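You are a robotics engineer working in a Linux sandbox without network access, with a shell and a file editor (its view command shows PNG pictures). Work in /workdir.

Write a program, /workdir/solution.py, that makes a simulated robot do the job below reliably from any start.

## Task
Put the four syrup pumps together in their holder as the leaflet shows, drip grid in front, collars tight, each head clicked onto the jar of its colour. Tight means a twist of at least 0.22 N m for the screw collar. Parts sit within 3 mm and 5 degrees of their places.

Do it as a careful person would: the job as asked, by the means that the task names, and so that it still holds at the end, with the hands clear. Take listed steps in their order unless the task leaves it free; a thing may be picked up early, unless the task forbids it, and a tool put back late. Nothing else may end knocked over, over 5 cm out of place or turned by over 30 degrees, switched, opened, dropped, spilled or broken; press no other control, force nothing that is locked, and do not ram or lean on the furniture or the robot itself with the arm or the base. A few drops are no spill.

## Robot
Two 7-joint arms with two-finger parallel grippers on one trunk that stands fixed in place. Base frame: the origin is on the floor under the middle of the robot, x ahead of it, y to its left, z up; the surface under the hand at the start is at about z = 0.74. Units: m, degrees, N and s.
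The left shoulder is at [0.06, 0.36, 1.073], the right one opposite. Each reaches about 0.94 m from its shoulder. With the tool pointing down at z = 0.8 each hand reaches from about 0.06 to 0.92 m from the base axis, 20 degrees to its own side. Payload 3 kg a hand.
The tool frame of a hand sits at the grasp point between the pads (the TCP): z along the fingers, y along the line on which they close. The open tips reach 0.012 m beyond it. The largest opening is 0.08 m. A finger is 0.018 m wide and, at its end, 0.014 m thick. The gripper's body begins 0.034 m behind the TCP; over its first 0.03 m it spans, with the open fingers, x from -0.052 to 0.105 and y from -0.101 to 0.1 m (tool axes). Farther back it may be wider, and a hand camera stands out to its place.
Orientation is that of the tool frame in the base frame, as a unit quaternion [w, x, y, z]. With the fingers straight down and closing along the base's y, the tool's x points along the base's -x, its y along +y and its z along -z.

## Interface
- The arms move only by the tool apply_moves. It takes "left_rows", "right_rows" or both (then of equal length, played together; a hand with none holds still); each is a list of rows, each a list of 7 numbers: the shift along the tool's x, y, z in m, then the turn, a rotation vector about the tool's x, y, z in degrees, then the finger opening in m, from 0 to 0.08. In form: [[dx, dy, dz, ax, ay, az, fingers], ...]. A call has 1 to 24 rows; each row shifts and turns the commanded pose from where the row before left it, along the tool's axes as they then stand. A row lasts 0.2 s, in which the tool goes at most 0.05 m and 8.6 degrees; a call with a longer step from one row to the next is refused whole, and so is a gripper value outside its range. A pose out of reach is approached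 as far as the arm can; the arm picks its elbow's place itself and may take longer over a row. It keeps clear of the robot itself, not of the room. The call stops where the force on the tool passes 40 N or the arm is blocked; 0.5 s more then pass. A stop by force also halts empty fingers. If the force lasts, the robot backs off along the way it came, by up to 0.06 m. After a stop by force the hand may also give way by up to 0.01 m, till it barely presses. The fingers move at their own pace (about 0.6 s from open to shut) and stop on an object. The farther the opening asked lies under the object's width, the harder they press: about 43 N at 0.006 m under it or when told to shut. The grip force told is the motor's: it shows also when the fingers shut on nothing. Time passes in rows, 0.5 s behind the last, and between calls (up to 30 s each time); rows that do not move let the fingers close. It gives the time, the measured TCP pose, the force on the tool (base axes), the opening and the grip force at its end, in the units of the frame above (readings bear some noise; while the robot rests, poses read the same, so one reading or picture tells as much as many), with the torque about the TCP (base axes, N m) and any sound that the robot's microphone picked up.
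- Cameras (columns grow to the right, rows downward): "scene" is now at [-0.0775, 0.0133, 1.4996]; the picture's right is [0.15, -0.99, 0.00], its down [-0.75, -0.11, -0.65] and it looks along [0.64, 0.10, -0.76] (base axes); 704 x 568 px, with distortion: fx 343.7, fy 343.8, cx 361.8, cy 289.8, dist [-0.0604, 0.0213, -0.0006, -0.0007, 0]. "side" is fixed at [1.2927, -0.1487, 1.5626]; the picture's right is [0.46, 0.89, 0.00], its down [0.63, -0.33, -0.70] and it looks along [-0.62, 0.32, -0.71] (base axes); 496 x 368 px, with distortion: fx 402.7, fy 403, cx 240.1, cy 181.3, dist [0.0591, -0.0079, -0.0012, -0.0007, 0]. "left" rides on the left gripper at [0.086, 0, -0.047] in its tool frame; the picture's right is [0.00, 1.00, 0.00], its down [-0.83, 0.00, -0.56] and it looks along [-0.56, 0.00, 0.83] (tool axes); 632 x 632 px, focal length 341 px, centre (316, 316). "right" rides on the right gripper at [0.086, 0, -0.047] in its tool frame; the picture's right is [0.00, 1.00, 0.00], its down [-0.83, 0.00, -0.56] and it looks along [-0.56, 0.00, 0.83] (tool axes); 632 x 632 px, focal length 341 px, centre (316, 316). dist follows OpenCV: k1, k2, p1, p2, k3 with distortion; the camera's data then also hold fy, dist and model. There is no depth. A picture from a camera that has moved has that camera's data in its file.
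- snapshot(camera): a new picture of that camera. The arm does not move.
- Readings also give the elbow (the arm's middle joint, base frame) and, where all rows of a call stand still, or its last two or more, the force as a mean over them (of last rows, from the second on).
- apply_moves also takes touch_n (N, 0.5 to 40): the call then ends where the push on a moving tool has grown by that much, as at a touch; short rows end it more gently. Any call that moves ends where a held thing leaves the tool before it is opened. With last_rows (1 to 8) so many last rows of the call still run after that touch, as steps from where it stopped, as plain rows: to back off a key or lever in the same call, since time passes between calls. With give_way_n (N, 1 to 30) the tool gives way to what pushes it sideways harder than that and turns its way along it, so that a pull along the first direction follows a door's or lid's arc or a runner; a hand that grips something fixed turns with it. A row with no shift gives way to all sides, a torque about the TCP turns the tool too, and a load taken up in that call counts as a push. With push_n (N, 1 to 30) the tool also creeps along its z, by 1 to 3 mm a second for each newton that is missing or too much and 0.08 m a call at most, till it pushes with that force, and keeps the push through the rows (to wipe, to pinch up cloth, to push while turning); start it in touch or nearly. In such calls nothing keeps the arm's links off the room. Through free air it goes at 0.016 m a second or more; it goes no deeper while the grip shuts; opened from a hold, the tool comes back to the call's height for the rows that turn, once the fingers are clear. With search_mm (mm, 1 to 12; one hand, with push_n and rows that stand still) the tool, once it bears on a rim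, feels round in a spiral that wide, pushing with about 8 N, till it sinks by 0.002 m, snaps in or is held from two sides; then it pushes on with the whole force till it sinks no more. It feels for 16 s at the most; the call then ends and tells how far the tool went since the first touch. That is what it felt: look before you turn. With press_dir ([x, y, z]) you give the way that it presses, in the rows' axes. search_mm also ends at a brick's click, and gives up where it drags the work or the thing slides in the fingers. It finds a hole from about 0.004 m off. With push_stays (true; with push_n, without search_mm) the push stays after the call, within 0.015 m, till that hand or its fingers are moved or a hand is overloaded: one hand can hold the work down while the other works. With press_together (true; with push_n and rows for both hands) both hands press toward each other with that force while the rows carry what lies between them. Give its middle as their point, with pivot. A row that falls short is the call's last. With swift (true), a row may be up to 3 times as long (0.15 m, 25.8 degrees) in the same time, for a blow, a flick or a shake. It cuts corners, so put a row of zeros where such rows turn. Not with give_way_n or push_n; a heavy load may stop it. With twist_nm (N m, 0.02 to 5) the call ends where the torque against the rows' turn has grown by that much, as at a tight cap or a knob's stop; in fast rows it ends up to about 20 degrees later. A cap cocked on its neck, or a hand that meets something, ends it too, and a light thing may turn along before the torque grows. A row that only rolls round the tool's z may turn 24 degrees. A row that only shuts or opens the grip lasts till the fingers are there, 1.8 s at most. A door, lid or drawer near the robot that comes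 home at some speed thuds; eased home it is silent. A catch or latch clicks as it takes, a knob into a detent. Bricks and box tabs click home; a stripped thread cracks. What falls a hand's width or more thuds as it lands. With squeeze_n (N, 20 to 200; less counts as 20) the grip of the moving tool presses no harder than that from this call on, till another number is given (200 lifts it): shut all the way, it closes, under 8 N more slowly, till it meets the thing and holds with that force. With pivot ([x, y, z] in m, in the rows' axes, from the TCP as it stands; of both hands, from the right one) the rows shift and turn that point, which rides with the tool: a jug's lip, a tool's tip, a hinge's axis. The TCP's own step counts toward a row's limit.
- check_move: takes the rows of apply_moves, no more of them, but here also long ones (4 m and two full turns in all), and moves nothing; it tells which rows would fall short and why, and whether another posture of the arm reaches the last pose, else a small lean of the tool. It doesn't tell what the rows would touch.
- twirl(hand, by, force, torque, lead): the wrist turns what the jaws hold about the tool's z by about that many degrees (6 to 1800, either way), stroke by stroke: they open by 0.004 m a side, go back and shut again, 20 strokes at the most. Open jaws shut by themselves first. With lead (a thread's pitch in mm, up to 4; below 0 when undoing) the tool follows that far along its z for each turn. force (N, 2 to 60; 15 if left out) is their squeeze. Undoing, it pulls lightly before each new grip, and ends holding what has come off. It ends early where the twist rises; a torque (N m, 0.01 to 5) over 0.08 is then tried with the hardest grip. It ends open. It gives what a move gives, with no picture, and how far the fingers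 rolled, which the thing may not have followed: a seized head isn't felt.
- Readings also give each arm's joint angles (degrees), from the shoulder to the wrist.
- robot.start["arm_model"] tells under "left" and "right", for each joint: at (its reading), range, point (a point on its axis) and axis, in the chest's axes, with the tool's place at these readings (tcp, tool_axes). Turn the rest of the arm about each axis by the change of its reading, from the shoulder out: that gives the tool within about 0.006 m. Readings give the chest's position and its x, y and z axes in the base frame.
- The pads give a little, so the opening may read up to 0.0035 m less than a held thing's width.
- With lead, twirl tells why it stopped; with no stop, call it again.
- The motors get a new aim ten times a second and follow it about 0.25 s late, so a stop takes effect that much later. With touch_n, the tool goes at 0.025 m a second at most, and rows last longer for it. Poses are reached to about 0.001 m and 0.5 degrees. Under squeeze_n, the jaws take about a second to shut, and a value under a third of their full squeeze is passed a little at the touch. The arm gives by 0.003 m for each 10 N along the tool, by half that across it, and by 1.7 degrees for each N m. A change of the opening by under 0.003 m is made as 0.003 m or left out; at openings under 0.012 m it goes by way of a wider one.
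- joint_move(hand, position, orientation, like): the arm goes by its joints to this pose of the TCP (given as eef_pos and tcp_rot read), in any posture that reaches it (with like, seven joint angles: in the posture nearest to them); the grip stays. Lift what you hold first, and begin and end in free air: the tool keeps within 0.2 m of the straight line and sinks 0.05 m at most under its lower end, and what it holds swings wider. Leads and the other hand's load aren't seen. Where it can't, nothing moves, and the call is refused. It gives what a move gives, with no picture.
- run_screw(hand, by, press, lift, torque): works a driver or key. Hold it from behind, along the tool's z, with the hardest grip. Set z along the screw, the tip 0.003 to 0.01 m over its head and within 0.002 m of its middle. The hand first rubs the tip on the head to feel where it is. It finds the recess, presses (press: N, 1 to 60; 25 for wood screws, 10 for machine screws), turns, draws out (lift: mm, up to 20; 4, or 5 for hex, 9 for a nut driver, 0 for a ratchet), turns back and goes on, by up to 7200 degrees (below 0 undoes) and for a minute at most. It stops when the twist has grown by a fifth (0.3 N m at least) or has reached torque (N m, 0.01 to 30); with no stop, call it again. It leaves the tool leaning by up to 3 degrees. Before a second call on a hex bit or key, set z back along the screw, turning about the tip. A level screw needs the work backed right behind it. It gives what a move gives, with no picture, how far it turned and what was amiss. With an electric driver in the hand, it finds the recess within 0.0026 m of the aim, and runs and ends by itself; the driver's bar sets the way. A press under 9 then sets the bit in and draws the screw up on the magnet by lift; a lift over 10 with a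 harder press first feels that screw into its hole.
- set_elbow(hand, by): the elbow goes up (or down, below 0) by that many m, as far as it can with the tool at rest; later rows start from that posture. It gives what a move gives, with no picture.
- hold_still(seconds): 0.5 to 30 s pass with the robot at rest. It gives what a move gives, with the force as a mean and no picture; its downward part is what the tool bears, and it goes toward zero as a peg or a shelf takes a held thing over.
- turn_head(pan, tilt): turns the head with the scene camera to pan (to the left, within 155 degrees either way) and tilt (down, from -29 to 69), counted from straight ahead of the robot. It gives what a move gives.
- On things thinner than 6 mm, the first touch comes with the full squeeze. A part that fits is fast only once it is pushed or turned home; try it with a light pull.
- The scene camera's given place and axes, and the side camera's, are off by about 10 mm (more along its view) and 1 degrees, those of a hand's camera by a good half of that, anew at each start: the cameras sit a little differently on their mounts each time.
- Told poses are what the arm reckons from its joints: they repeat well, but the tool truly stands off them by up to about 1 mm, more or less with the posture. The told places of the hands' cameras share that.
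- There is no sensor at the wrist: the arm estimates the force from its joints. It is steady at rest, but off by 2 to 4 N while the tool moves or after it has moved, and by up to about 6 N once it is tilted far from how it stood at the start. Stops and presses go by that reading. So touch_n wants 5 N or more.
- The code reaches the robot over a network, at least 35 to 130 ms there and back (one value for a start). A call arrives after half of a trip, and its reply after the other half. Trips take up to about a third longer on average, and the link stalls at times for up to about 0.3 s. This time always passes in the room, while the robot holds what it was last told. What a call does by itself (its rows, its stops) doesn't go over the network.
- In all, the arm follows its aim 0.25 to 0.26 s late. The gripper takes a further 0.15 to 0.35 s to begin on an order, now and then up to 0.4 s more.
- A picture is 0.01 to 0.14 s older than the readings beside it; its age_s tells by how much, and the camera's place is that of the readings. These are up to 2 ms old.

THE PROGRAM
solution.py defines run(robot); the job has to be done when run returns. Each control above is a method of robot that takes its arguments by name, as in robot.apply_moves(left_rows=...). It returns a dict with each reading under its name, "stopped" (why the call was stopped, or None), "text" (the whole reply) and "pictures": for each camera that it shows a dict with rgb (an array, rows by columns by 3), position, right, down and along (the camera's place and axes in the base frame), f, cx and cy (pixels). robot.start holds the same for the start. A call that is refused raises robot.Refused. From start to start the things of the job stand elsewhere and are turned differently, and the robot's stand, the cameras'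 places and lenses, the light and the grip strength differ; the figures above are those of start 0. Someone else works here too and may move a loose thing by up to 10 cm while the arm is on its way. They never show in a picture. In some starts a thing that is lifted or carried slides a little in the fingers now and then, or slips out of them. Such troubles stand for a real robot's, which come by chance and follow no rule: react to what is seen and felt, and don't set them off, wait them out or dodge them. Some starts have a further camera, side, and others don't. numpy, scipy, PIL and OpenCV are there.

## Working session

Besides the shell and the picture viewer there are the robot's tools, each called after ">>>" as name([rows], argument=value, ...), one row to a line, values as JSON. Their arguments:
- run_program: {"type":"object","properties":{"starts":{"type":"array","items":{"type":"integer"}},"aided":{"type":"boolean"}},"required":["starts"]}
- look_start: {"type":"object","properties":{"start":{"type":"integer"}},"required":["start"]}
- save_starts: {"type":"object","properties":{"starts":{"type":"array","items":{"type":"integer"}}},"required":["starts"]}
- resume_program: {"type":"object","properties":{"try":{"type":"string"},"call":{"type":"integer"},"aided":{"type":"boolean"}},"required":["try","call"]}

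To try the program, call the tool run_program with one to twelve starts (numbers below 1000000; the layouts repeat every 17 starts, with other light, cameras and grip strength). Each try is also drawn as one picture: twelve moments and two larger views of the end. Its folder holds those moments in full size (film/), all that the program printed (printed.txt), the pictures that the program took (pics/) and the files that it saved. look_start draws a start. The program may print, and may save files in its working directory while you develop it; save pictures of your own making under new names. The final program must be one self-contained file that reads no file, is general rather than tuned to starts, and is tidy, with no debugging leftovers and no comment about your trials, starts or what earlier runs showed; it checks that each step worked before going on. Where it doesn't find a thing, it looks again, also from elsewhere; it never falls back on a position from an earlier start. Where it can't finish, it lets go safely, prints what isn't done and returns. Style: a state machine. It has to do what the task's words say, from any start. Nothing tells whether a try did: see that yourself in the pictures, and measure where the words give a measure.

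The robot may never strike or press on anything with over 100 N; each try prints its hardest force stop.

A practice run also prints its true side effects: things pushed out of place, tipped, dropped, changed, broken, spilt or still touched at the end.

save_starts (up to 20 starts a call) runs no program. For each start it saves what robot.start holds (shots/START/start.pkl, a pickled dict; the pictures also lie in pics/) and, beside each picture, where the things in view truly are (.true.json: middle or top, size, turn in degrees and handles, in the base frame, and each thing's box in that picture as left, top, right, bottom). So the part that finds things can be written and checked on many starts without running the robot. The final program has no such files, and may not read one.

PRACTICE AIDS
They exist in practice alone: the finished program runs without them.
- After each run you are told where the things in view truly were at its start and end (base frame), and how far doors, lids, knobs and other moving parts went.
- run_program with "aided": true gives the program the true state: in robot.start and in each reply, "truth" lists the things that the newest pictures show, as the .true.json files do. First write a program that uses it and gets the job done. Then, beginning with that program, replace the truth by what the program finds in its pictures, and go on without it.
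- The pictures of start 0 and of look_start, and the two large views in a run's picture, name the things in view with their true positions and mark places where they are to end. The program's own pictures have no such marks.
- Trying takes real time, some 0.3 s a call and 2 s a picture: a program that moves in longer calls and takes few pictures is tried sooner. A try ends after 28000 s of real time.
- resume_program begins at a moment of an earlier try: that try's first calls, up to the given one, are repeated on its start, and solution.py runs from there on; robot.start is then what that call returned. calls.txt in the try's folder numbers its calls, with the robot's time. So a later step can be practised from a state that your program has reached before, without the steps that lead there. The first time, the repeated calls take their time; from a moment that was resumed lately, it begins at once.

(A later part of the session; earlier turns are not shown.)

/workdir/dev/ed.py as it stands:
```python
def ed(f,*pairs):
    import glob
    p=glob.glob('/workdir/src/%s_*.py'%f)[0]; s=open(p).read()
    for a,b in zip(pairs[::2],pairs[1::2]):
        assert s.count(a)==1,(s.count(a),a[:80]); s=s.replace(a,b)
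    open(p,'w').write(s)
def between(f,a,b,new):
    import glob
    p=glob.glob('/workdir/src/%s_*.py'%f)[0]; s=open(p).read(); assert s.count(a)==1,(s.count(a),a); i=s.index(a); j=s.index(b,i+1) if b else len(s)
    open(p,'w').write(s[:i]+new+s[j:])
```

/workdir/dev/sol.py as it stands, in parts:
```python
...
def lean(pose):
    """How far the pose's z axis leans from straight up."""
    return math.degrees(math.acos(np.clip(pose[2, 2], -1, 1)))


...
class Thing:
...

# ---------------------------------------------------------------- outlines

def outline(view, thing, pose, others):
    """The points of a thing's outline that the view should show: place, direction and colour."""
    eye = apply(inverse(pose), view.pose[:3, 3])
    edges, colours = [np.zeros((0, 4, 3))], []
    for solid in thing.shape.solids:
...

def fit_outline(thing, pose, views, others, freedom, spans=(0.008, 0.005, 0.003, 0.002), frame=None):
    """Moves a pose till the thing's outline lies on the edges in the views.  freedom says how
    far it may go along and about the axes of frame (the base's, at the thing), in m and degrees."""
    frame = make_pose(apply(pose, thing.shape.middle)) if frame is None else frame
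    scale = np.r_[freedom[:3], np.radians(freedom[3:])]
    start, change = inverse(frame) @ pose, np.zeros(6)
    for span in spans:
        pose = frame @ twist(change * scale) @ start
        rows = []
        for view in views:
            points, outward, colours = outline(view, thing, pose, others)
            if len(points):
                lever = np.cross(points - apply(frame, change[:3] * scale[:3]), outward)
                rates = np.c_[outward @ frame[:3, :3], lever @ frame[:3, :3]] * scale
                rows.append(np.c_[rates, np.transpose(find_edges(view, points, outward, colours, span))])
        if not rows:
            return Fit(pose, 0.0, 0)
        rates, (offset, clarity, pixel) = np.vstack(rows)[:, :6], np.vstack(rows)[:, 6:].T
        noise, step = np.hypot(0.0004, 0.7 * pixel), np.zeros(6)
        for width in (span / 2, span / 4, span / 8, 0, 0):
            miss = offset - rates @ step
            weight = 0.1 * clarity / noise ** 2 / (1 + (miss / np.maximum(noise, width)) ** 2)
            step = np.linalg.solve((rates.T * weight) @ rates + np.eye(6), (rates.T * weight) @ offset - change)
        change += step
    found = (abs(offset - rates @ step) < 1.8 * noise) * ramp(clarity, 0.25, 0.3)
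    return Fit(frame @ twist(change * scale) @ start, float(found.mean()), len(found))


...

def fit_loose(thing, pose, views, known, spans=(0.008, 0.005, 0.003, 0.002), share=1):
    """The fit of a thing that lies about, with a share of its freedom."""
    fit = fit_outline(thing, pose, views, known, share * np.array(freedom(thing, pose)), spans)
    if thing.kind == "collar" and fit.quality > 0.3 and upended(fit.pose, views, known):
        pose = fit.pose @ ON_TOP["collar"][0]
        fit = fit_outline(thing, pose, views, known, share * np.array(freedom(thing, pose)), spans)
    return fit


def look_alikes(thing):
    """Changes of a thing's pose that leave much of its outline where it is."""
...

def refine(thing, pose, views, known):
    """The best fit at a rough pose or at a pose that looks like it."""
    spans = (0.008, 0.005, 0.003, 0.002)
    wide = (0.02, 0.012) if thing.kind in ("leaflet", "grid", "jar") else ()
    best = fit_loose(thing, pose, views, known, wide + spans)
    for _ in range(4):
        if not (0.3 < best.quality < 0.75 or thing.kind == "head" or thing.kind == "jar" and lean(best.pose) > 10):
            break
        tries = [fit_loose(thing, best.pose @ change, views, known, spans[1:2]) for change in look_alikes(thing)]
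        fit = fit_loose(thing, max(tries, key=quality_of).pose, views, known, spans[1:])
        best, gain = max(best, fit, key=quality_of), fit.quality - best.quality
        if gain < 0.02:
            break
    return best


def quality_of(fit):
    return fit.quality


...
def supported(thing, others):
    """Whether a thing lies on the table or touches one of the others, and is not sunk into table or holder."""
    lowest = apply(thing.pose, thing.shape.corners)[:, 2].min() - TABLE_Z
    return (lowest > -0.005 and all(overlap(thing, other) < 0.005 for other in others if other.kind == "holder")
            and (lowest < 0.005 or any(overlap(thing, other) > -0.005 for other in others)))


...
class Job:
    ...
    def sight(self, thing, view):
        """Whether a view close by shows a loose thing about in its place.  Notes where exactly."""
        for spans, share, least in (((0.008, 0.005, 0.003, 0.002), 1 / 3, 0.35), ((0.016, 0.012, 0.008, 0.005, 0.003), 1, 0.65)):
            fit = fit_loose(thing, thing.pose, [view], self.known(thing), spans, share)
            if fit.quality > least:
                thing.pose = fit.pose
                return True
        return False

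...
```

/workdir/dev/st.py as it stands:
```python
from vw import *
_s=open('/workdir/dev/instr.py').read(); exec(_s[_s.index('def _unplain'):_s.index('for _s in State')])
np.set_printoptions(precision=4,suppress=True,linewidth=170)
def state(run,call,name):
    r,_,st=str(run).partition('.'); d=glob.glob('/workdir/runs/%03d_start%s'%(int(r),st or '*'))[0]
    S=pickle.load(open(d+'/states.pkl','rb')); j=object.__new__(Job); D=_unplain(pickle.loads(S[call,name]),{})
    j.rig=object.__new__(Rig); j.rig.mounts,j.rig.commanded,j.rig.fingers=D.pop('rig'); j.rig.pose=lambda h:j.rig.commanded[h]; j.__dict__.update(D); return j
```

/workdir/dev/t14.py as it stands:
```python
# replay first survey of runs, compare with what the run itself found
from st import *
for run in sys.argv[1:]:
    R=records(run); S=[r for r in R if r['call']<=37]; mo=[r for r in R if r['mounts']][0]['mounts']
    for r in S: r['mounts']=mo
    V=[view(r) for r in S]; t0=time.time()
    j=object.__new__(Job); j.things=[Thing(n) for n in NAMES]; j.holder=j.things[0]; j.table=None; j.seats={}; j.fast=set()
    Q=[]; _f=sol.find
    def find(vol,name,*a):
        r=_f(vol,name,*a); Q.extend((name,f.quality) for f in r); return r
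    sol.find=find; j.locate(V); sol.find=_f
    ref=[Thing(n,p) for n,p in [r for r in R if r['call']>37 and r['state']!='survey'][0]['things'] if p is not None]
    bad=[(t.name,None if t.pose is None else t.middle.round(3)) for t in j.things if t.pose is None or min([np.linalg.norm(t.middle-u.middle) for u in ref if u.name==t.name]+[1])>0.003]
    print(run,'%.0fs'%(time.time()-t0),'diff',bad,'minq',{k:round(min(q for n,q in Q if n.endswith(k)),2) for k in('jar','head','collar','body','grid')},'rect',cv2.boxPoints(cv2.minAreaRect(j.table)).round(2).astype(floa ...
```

```bash
cd /workdir/dev; cat > e10.py <<'E'
from ed import *
between('d','def refine(','def quality_of','''def refine(thing, pose, views, known):
    """The best fit at a rough pose or at a pose that looks like it; of no quality if nothing bears it."""
    def fitted(start, spans):
        fit = fit_loose(thing, start, views, known, spans)
        return replace(fit, quality=fit.quality * (1 if supported(Thing(thing.name, fit.pose), known) else 0.4))

    best = fitted(pose, (0.02, 0.012) * (thing.kind in ("leaflet", "grid", "jar")) + SPANS)
    for _ in range(4):
        if not (0.3 < best.quality < 0.75 or thing.kind == "head" or thing.kind == "jar" and lean(best.pose) > 10):
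            break
        rough = max((fitted(best.pose @ change, SPANS[1:2]) for change in look_alikes(thing)), key=quality_of)
        fit = fitted(rough.pose, SPANS[1:])
        best, gain = max(best, fit, key=quality_of), fit.quality - best.quality
        if gain < 0.02:
            break
    return best


''')
ed('d','"""The best fit at a rough pose or at a pose that looks like it; of no quality if nothing bears it."""','"""The best fit at a rough pose or at a pose that looks like it."""',
'def fit_loose(thing, pose, views, known, spans=(0.008, 0.005, 0.003, 0.002), share=1):','def fit_loose(thing, pose, views, known, spans=SPANS, share=1):',
'''        if not (0.3 < best.quality < 0.75 or''','''        if not (0.15 < best.quality < 0.75 or''' ,
'else 0.4))','else 0.5))')
ed('b','spans=(0.008, 0.005, 0.003, 0.002), frame=None','spans=SPANS, frame=None','''# ---------------------------------------------------------------- outlines

''','''# ---------------------------------------------------------------- outlines

SPANS = (0.008, 0.005, 0.003, 0.002)  # how far from an outline its edges are looked for, round by round


''')
ed('g','(((0.008, 0.005, 0.003, 0.002), 1 / 3, 0.35), ((0.016, 0.012, 0.008, 0.005, 0.003), 1, 0.65))','((SPANS, 1 / 3, 0.35), ((0.016, 0.012, *SPANS), 1, 0.65))')
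ed('d','0.15 < best.quality < 0.75','0.2 < best.quality < 0.75')
E
python e10.py; sed -i "s/,'rect',.*flush/,flush/" t14.py; (python t14.py 33.34 33.35 33.36 33.37 33.38 33.39 28.8 28.9 28.15 > /tmp/o1 2>&1 & python t14.py 33.40 33.41 33.42 33.43 28.12 28.13 28.14 32.32 > /tmp/o2 2>&1;  python t13.py 32.20,222,yellow_jar 32.32,341,green_jar 32.20,346,yellow_jar >> /tmp/o2; wait); cat /tmp/o1 /tmp/o2 | tr -d "'" | sed 's/, /,/g'
```

```text
33.34 36s diff [(green jar,array([0.899,0.531,0.792]))] minq {jar: 0.62,head: 0.85,collar: 0.94,body: 0.78,grid: 0.75}
33.35 51s diff [(body,None)] minq {jar: 0.61,head: 0.92,collar: 0.79,body: 0.79,grid: 0.77}
33.36 43s diff [] minq {jar: 0.54,head: 0.84,collar: 0.93,body: 0.78,grid: 0.8}
33.37 41s diff [] minq {jar: 0.64,head: 0.82,collar: 0.85,body: 0.76,grid: 0.74}
33.38 32s diff [] minq {jar: 0.7,head: 0.87,collar: 0.87,body: 0.8,grid: 0.77}
33.39 39s diff [] minq {jar: 0.55,head: 0.77,collar: 0.88,body: 0.81,grid: 0.82}
28.8 50s diff [] minq {jar: 0.66,head: 0.85,collar: 0.82,body: 0.72,grid: 0.88}
28.9 34s diff [] minq {jar: 0.49,head: 0.85,collar: 0.8,body: 0.78,grid: 0.73}
28.15 47s diff [] minq {jar: 0.63,head: 0.89,collar: 0.85,body: 0.83,grid: 0.78}
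33.40 40s diff [] minq {jar: 0.54,head: 0.83,collar: 0.92,body: 0.76,grid: 0.9}
33.41 27s diff [] minq {jar: 0.69,head: 0.87,collar: 0.91,body: 0.84,grid: 0.82}
33.42 53s diff [] minq {jar: 0.62,head: 0.81,collar: 0.89,body: 0.7,grid: 0.85}
33.43 36s diff [] minq {jar: 0.51,head: 0.8,collar: 0.77,body: 0.79,grid: 0.75}
28.12 39s diff [] minq {jar: 0.62,head: 0.83,collar: 0.9,body: 0.77,grid: 0.8}
28.13 32s diff [] minq {jar: 0.7,head: 0.86,collar: 0.91,body: 0.79,grid: 0.81}
28.14 29s diff [] minq {jar: 0.75,head: 0.78,collar: 0.88,body: 0.75,grid: 0.77}
32.32 41s diff [] minq {jar: 0.6,head: 0.89,collar: 0.88,body: 0.9,grid: 0.79}
32.20 222 yellow jar q0.74 lean 90 [0.646 0.058 0.8  ] | true pineapple syru 90 [0. 1. 0.] 12s
32.32 341 green jar q0.66 lean 44 [ 0.705 -0.029  0.8  ] | true mint syrup jar 44 [1. 0. 1.] 41s
32.20 346 yellow jar q0.70 lean 52 [0.655 0.078 0.798] | true pineapple syru 53 [-0.  0.  0.] 17s
```

```bash
cd /workdir; ls; wc -l src/*; ls dev; ls runs | tail -5
```

```text
dev
ds
pics
runs
shots
solution.py
src
start0
   275 src/a_geometry.py
   199 src/b_vision.py
    61 src/c_calib.py
   253 src/d_search.py
   497 src/e_plan.py
   155 src/f_rig.py
   579 src/g_job.py
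  2019 total
ba.py
base.py
data.py
e1.py
e10.py
e2.py
e3.py
e4.py
e5.py
e6.py
e7.py
e8.py
e9.py
ed.py
instr.py
lg.sh
lg2.sh
meas.py
mk.py
off.py
p1.py
p2.py
p3.py
p4.py
p5.py
p6.py
p7.py
q.py
q1.py
q2.py
q3.py
q4.py
q5.py
show.py
smoke.py
sol.py
st.py
t1.py
t10.py
t11.py
t12.py
t13.py
t14.py
t2.py
t3.py
t4.py
t5.py
t6.py
t7.py
t8.py
t9.py
top.py
vw.py
x1.py
x2.py
x3.py
xd.py
xh.py
xh2.py
033_start41
033_start42
033_start43
034_start40
035_start41
```

```bash
cd /workdir; cat src/d_search.py
```

```text
# ---------------------------------------------------------------- finding things

CELL = 0.004
FIXTURES = ("holder", "leaflet", "stand")
LEAST_QUALITY = {"holder": 0.35, "leaflet": 0.35, "stand": 0.4, "grid": 0.45, "jar": 0.36, "body": 0.52, "collar": 0.52,
                 "head": 0.45}
LYING = make_pose((0, 0, 0.0133)) @ turn(Y, 83)  # a pump body rests on its tube's tip and its flange
ON_SIDE = {"jar": [shift(z=JAR_HALF) @ turn(Y, 90)], "grid": [shift(z=0.025) @ turn(Y, 90)],
           "collar": [shift(z=0.022) @ turn(Y, 90)],
           "head": [shift(z=0.016) @ turn(X, side * 90) @ turn(Z, -side * 11) for side in (-1, 1)]}
ON_TOP = {kind: [shift(z=top) @ turn(X, 180)] for kind, top in (("jar", JAR_TOP), ("collar", COLLAR_TOP), ("head", HEAD_TOP))}
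ANCHORS = {"holder": (0.036, POCKETS["red"], BLOCK_TOP), "leaflet": (-0.003, 0, 0.008), "stand": (0, 0, 0.09),
           "grid": (0, 0, 0.01), "jar": (0, 0, 0.074), "body": (0, 0, 0), "collar": (0, 0, 0.01),
           "head": (0, 0, 0.014)}  # a point of each kind that is sure to show its colour


def probes(thing):
    """Points of a thing, by colour, that should show that colour, and points round it that should not."""
    if thing.kind == "holder":
        return {colour: (np.array([(0.036, y + dy, BLOCK_TOP) for dy in np.arange(-0.026, 0.027, 0.0065)]),
                         np.array([(0.036 + dx, y + dy, BLOCK_TOP) for dx, dy in
                                   ((0, -0.035), (0, 0.035), (0.012, -0.02), (0.012, 0), (0.012, 0.02))]))
                for colour, y in POCKETS.items()}
    if thing.kind == "leaflet":
        def rim(inset):
            along = [(y, inset) for y in np.arange(-0.2, 0.21, 0.02)]
            along += [(side * (0.21 - inset), up) for side in (-1, 1) for up in np.arange(0.01, 0.16, 0.015)]
            return np.array([(-0.5 * up if up > 0 else -up, y, max(0.003 + 0.866 * up, 0.002)) for y, up in along])
        return {"white": (rim(0.006), rim(-0.01))}
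    return {thing.shape.solids[0].colour: (thing.shape.scatter(0.0015, 1), thing.shape.scatter(-0.012, -0.005))}


def rests(kind, tumbled):
    """The ways in which a kind of thing may lie on the table, at every heading."""
    ways = ON_SIDE.get(kind, []) + ON_TOP.get(kind, []) if tumbled else [np.eye(4)]
    step = {"holder": 2, "grid": 3, "leaflet": 3, "stand": 5}.get(kind, 10)
    return [turn(Z, yaw) @ way for way in ways for yaw in range(0, 360, step)
            if yaw < {"collar": 1, "jar": 90, "stand": 90, "grid": 180}.get(kind, 360) or 1 < lean(way) < 179]


def attitudes(kind):
    """Every way in which a kind of thing may be turned."""
    if kind == "grid":
        return [turn(Z, yaw) @ turn(X, tilt) @ turn(Y, roll)
                for yaw in range(0, 180, 4) for tilt in range(-16, 17, 4) for roll in (-30, 0, 30)]
    step = 8 if kind == "body" else 22
    rolls = {"jar": range(0, 90, step), "head": range(0, 360, step)}.get(kind, [0])
    return [turn(Z, yaw) @ turn(Y, tilt) @ turn(Z, roll) for tilt in range(0, 181, step) for roll in rolls
            for yaw in np.arange(0, 360, step / max(math.sin(math.radians(tilt)), 0.01))]


class Volume:
    """Cells of the space over the table, with the number of views that see each colour there."""

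    def __init__(self, views, low, high, known):
        self.corner = np.array([*low, TABLE_Z + CELL / 2])
        self.size = tuple(np.ceil((np.array([*high, TABLE_Z + 0.18]) - self.corner) / CELL).astype(int))
        counts = np.zeros((len(LABELS), *self.size), np.uint8)
        for view in views:
            labels = view.labels(known)
            for level in range(self.size[2]):
                seen = view.flatten(labels, self.corner + level * CELL * Z, self.size[:2])
                counts[..., level] += seen == np.arange(len(LABELS))[:, None, None]
        self.counts = dict(zip(LABELS, counts))
        self.seen = len(views) - self.counts["unseen"]
        self.filled, self.taken = np.zeros((2, *self.size), bool)  # by known things; by them or off the table
        for thing in known:
            self.take(thing)

    def take(self, thing):
        """Marks the cells that a thing fills."""
        corners = (apply(thing.pose, thing.shape.corners) - self.corner) / CELL
        low, high = (np.clip(end, 0, self.size).astype(int) for end in (corners.min(0) - 1, corners.max(0) + 2))
        cells = np.indices(high - low).reshape(3, -1).T + low
        inside = thing.shape.depth(apply(inverse(thing.pose), self.corner + CELL * cells)) > -0.002
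        self.filled[tuple(cells[inside].T)] = self.taken[tuple(cells[inside].T)] = True

    def table_outline(self):
        """The edge of the largest stretch of wood, as a polygon."""
        wood = ndimage.binary_opening(self.counts["wood"][..., 0] > 0.6 * self.seen[..., 0], iterations=4)
        stretches = ndimage.label(wood)[0]
        cells = np.argwhere(stretches == np.bincount(stretches[wood], minlength=1).argmax())
        return cv2.convexHull((self.corner[:2] + CELL * cells).astype(np.float32))

    def keep_within(self, polygon):
        """Leaves out what lies beyond the rectangle round a polygon."""
        inside, corners = np.zeros(self.size[:2], np.uint8), cv2.boxPoints(cv2.minAreaRect(polygon))
        cv2.fillConvexPoly(inside, np.rint((corners - self.corner[:2]) / CELL).astype(np.int32)[:, ::-1].copy(), 1)
        self.taken[~ndimage.binary_erosion(inside, iterations=6, border_value=1)] = True

    def share(self, colour, labelled):
        """Wood behind a cell proves it empty.  Anything else may only have stood in the way, most
        of all a coloured thing in front of a low cell."""
        own, wood = self.counts[colour].astype(np.float32), self.counts["wood"]
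        rest = self.seen - own - wood - np.float32(0.8 * labelled) * self.counts["white"]
        rest[..., :10] -= np.float32(0.8) * sum(self.counts[other][..., :10] for other in HUES if other != colour)
        return (255 * own / (own + np.float32(1.5) * wood + 0.5 * rest + 0.4) * ~self.taken).astype(np.uint8)

    def anchors(self, thing, share, height):
        """The cells that show a thing's colour best; with no height given, those that stand out
        most from their surroundings and are near something to lie on."""
        strength = ndimage.uniform_filter(share, 2 if thing.kind in ("holder", "leaflet") else 3).astype(np.float32)
        if height is None:
            around, room = (ndimage.uniform_filter(grid.astype(np.float32), (25, 25, 1)) for grid in (share, ~self.taken))
            ground = np.maximum.accumulate(self.filled * np.arange(self.size[2], dtype=np.int8), axis=2)
            above = CELL * (np.arange(self.size[2], dtype=np.int8) - ndimage.maximum_filter(ground, (9, 9, 1)))
            strength -= around / (room + 0.01) + 900 * np.maximum(above.astype(np.float32) - 0.03, 0)
            strength *= strength > 0.85 * ndimage.maximum_filter(strength, 5)
        else:
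            strength *= np.arange(self.size[2]) == int(height / CELL)
        cells = np.argwhere(strength > 50)
        return cells[np.argsort(strength[tuple(cells.T)])[-(4000 if height is None else 8000):]]

    def search(self, thing, ways, resting, most):
        """The different poses at which the cells agree best with a thing."""
        marks = probes(thing)
        shares = {colour: self.share(colour, thing.kind == "jar") for colour in marks}
        colour, anchor = next(iter(marks)), np.array(ANCHORS[thing.kind])
        turns = np.array(ways)[:, :3, :3].transpose(0, 2, 1)
        groups = [(key, sign, np.rint((points - anchor) @ turns / CELL).astype(int))
                  for key in marks for sign, points in zip((1, -1), marks[key])]
        border = np.max([abs(offsets).max((0, 1)) for _, _, offsets in groups], axis=0)
        padded = {key: np.pad(share, np.c_[border, border]) for key, share in shares.items()}
        strides, found = np.array(padded[colour].strides), []
        heights = np.array([round(apply(way, anchor)[2], 4) * resting for way in ways])
        for height in set(heights):
            cells = self.anchors(thing, shares[colour], height if resting else None)
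            index, numbers = (cells + border) @ strides, np.flatnonzero(heights == height)
            scores = np.array([sum(sign * padded[key].ravel()[index[:, None] + offsets[number] @ strides].mean(1)
                                   for key, sign, offsets in groups) for number in numbers]) / (255 * len(marks))
            for cell, score, number in zip(cells, scores.max(0), numbers[scores.argmax(0)]):
                place, rotation = self.corner + CELL * cell, ways[number][:3, :3]
                place[2] = TABLE_Z + height if resting else place[2]
                found.append((score, make_pose(place - rotation @ anchor, rotation)))
        best, places = [], np.zeros((0, 3))
        for score, pose in sorted(found, key=lambda entry: -entry[0]):
            if score < 0.12 or len(best) == most:
                break
            if (np.linalg.norm(places - pose[:3, 3], axis=1) > (0.025 if thing.kind in ("body", "collar") else 0.012)).all():
                best.append(pose)
                places = np.vstack([places, pose[:3, 3]])
        return best


def freedom(thing, pose):
    """How a fit may move a thing: only over the table where it stands on it, else in every way."""
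    if thing.kind != "body" and not 3 < lean(pose) < 177 and abs(apply(pose, thing.shape.corners)[:, 2].min() - TABLE_Z) < 0.002:
        return 0.01, 0.01, 0, 0, 0, 10 * (thing.kind != "collar")
    return 0.01, 0.01, 0.01, 10, 10, 10


def upended(pose, views, known):
    """Whether a collar lies the other way round.  Its top is evenly grey, its open end dark within a thin rim."""
    ring, votes = np.array([turn(Z, yaw)[:3, 0] for yaw in range(0, 360, 15)]), 0
    for view in views:
        eye = apply(inverse(pose), view.pose[:3, 3])
        rings = [apply(pose, radius * ring + (eye[2] > 0) * COLLAR_TOP * Z) for radius in (0.0135, 0.0195)]
        shown = np.all([(view.read(view.free, points) > 0) & ~hidden(view, points, known) for points in rings], axis=0)
        if shown.sum() > 8 and abs(unit(eye)[2]) > 0.4:
            inner, outer = (view.read(view.rgb[..., 1], points[shown]) + 2.0 for points in rings)
            votes += eye[2] / (eye @ eye) * (min(np.median(abs(np.log(inner / outer))), 1.1) - 0.55)
    return votes > 0


def fit_loose(thing, pose, views, known, spans=SPANS, share=1):
    """The fit of a thing that lies about, with a share of its freedom."""
    fit = fit_outline(thing, pose, views, known, share * np.array(freedom(thing, pose)), spans)
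    if thing.kind == "collar" and fit.quality > 0.3 and upended(fit.pose, views, known):
        pose = fit.pose @ ON_TOP["collar"][0]
        fit = fit_outline(thing, pose, views, known, share * np.array(freedom(thing, pose)), spans)
    return fit


def look_alikes(thing):
    """Changes of a thing's pose that leave much of its outline where it is."""
    if thing.kind == "body":
        return ([shift(z=along) @ turn(X, flip) for along in np.arange(-0.03, 0.031, 0.01) for flip in (0, 180)]
                + [shift(z=end) @ turn(axis, 5) @ shift(z=-end) for end in (-0.07, 0.05) for axis in (X, Y, -X, -Y)])
    if thing.kind == "jar":
        cubes = (JAR_HALF, JAR_SHOULDER - JAR_HALF)
        return ([turn(Z, yaw) for yaw in range(0, 90, 15)] + [shift(z=JAR_SHOULDER) @ turn(X, 180)]
                + [shift(z=a) @ turn(axis, 90) @ shift(z=-b) for a in cubes for b in cubes for axis in (X, Y, -X, -Y)])
    if thing.kind == "head":
        return [turn(Z, yaw) for yaw in range(0, 360, 12)] + ON_TOP["head"]
    return [np.eye(4)]


def refine(thing, pose, views, known):
    """The best fit at a rough pose or at a pose that looks like it."""
    def fitted(start, spans):
        fit = fit_loose(thing, start, views, known, spans)
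        return replace(fit, quality=fit.quality * (1 if supported(Thing(thing.name, fit.pose), known) else 0.5))

    best = fitted(pose, (0.02, 0.012) * (thing.kind in ("leaflet", "grid", "jar")) + SPANS)
    for _ in range(4):
        if not (0.2 < best.quality < 0.75 or thing.kind == "head" or thing.kind == "jar" and lean(best.pose) > 10):
            break
        rough = max((fitted(best.pose @ change, SPANS[1:2]) for change in look_alikes(thing)), key=quality_of)
        fit = fitted(rough.pose, SPANS[1:])
        best, gain = max(best, fit, key=quality_of), fit.quality - best.quality
        if gain < 0.02:
            break
    return best


def quality_of(fit):
    return fit.quality


def overlap(a, b):
    """How deep two things would lie in each other."""
    if np.linalg.norm(a.middle - b.middle) > a.shape.radius + b.shape.radius:
        return -math.inf
    return max(two.shape.depth(apply(inverse(two.pose) @ one.pose, np.vstack([one.shape.cloud, one.shape.middle]))).max()
               for one, two in ((a, b), (b, a)))


def supported(thing, others):
    """Whether a thing lies on the table or touches one of the others, and is not sunk into table or holder."""
    lowest = apply(thing.pose, thing.shape.corners)[:, 2].min() - TABLE_Z
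    return (lowest > -0.005 and all(overlap(thing, other) < 0.005 for other in others if other.kind == "holder")
            and (lowest < 0.005 or any(overlap(thing, other) > -0.005 for other in others)))


def sure(thing, fit):
    """Whether a fit is so good that no other is worth looking for."""
    return fit.quality > (0.48 if thing.kind == "jar" else 0.7)


def find(volume, name, wanted, views, known):
    """The poses of up to so many things of a name.  It looks for them upright, then tumbled,
    then lying anyhow, and trusts each of these less than the one before."""
    thing, fits, found = Thing(name), [], []
    searches = [(rests(thing.kind, False), True), (rests(thing.kind, True), True), (attitudes(thing.kind), False)]
    searches = searches[:1] if thing.kind in FIXTURES else searches[2:] if thing.kind == "body" else searches

    def apart(pose, others):
        return len(others) < wanted and all(overlap(Thing(name, pose), Thing(name, other.pose)) < 0.003 for other in others)

    for doubt, (ways, resting) in enumerate(searches):
        for pose in volume.search(thing, ways, resting, 6 * wanted):
            if apart(pose, [fit for fit in found if fit.quality > 0.75]):
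                fit = refine(thing, pose, views, known)
                if supported(Thing(name, fit.pose), known):
                    fits.append(replace(fit, quality=fit.quality - 0.05 * doubt))
                found = []
                for fit in sorted(fits, key=quality_of, reverse=True):
                    found += [fit] * apart(fit.pose, found)
        if len(found) == wanted and sure(thing, found[-1]):
            break
    return [fit for fit in found if fit.quality > LEAST_QUALITY[thing.kind]]
```

```bash
cd /workdir/dev; cat q4.py; cat t14.py; time python q4.py 33.35 37 body 2>&1 | head -80 | cut -c1-200
```

```text
from t13 import *
_r=sol.refine
def refine(thing,pose,*a):
    f=_r(thing,pose,*a); print('  ',apply(pose,thing.shape.middle).round(3),round(lean(pose)),'->',apply(f.pose,thing.shape.middle).round(3),round(lean(f.pose)),round(f.quality,2)); return f
sol.refine=refine
go(sys.argv[1],int(sys.argv[2]),[sys.argv[3]],int(sys.argv[4]) if sys.argv[4:] else None)
# replay first survey of runs, compare with what the run itself found
from st import *
for run in sys.argv[1:]:
    R=records(run); S=[r for r in R if r['call']<=37]; mo=[r for r in R if r['mounts']][0]['mounts']
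    for r in S: r['mounts']=mo
    V=[view(r) for r in S]; t0=time.time()
    j=object.__new__(Job); j.things=[Thing(n) for n in NAMES]; j.holder=j.things[0]; j.table=None; j.seats={}; j.fast=set()
    Q=[]; _f=sol.find
    def find(vol,name,*a):
        r=_f(vol,name,*a); Q.extend((name,f.quality) for f in r); return r
    sol.find=find; j.locate(V); sol.find=_f
    ref=[Thing(n,p) for n,p in [r for r in R if r['call']>37 and r['state']!='survey'][0]['things'] if p is not None]
    bad=[(t.name,None if t.pose is None else t.middle.round(3)) for t in j.things if t.pose is None or min([np.linalg.norm(t.middle-u.middle) for u in ref if u.name==t.name]+[1])>0.003]
    print(run,'%.0fs'%(time.time()-t0),'diff',bad,'minq',{k:round(min(q for n,q in Q if n.endswith(k)),2) for k in('jar','head','collar','body','grid')},flush=True)
   [ 0.819 -0.195  0.76 ] 104 -> [ 0.8   -0.195  0.754] 84 0.81
   [ 0.916 -0.288  0.76 ] 104 -> [ 0.934 -0.289  0.754] 82 0.84
   [ 0.753 -0.401  0.756] 104 -> [ 0.752 -0.398  0.755] 101 0.2
   [ 0.791 -0.414  0.749] 80 -> [ 0.777 -0.408  0.752] 82 0.79
   [0.707 0.039 0.771] 64 -> [0.703 0.038 0.774] 70 0.19
   [0.885 0.153 0.915] 96 -> [0.882 0.15  0.913] 98 0.14
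   [0.344 0.614 0.847] 16 -> [0.345 0.616 0.845] 15 0.1
   [0.907 0.218 0.904] 72 -> [0.911 0.219 0.902] 69 0.13
   [0.763 0.076 0.778] 88 -> [0.754 0.065 0.775] 93 0.4
   [1.021 0.294 0.752] 104 -> [1.026 0.286 0.748] 106 0.14
   [0.905 0.193 0.915] 96 -> [0.902 0.192 0.916] 93 0.1
   [0.924 0.247 0.908] 144 -> [0.917 0.243 0.91 ] 147 0.36
   [ 0.331 -0.626  0.811] 16 -> [ 0.331 -0.633  0.807] 17 0.24
   [ 0.349 -0.614  0.848] 136 -> [ 0.349 -0.615  0.847] 132 0.1
   [ 0.346 -0.632  0.778] 56 -> [ 0.357 -0.635  0.784] 55 0.3
   [0.716 0.117 0.75 ] 88 -> [0.721 0.116 0.744] 84 0.05
   [0.369 0.614 0.839] 16 -> [0.364 0.62  0.836] 15 0.13
33.35 37 body q0.84 lean 82 [ 0.934 -0.289  0.754] | true  0 [-934.  289. -754.] 14s
33.35 37 body q0.81 lean 83 [ 0.8   -0.195  0.754] | true  0 [-800.  195. -754.] 14s
33.35 37 body q0.79 lean 82 [ 0.777 -0.408  0.752] | true  0 [-777.  408. -752.] 14s
real	0m18.643s
user	0m25.699s
sys	0m0.414s
```

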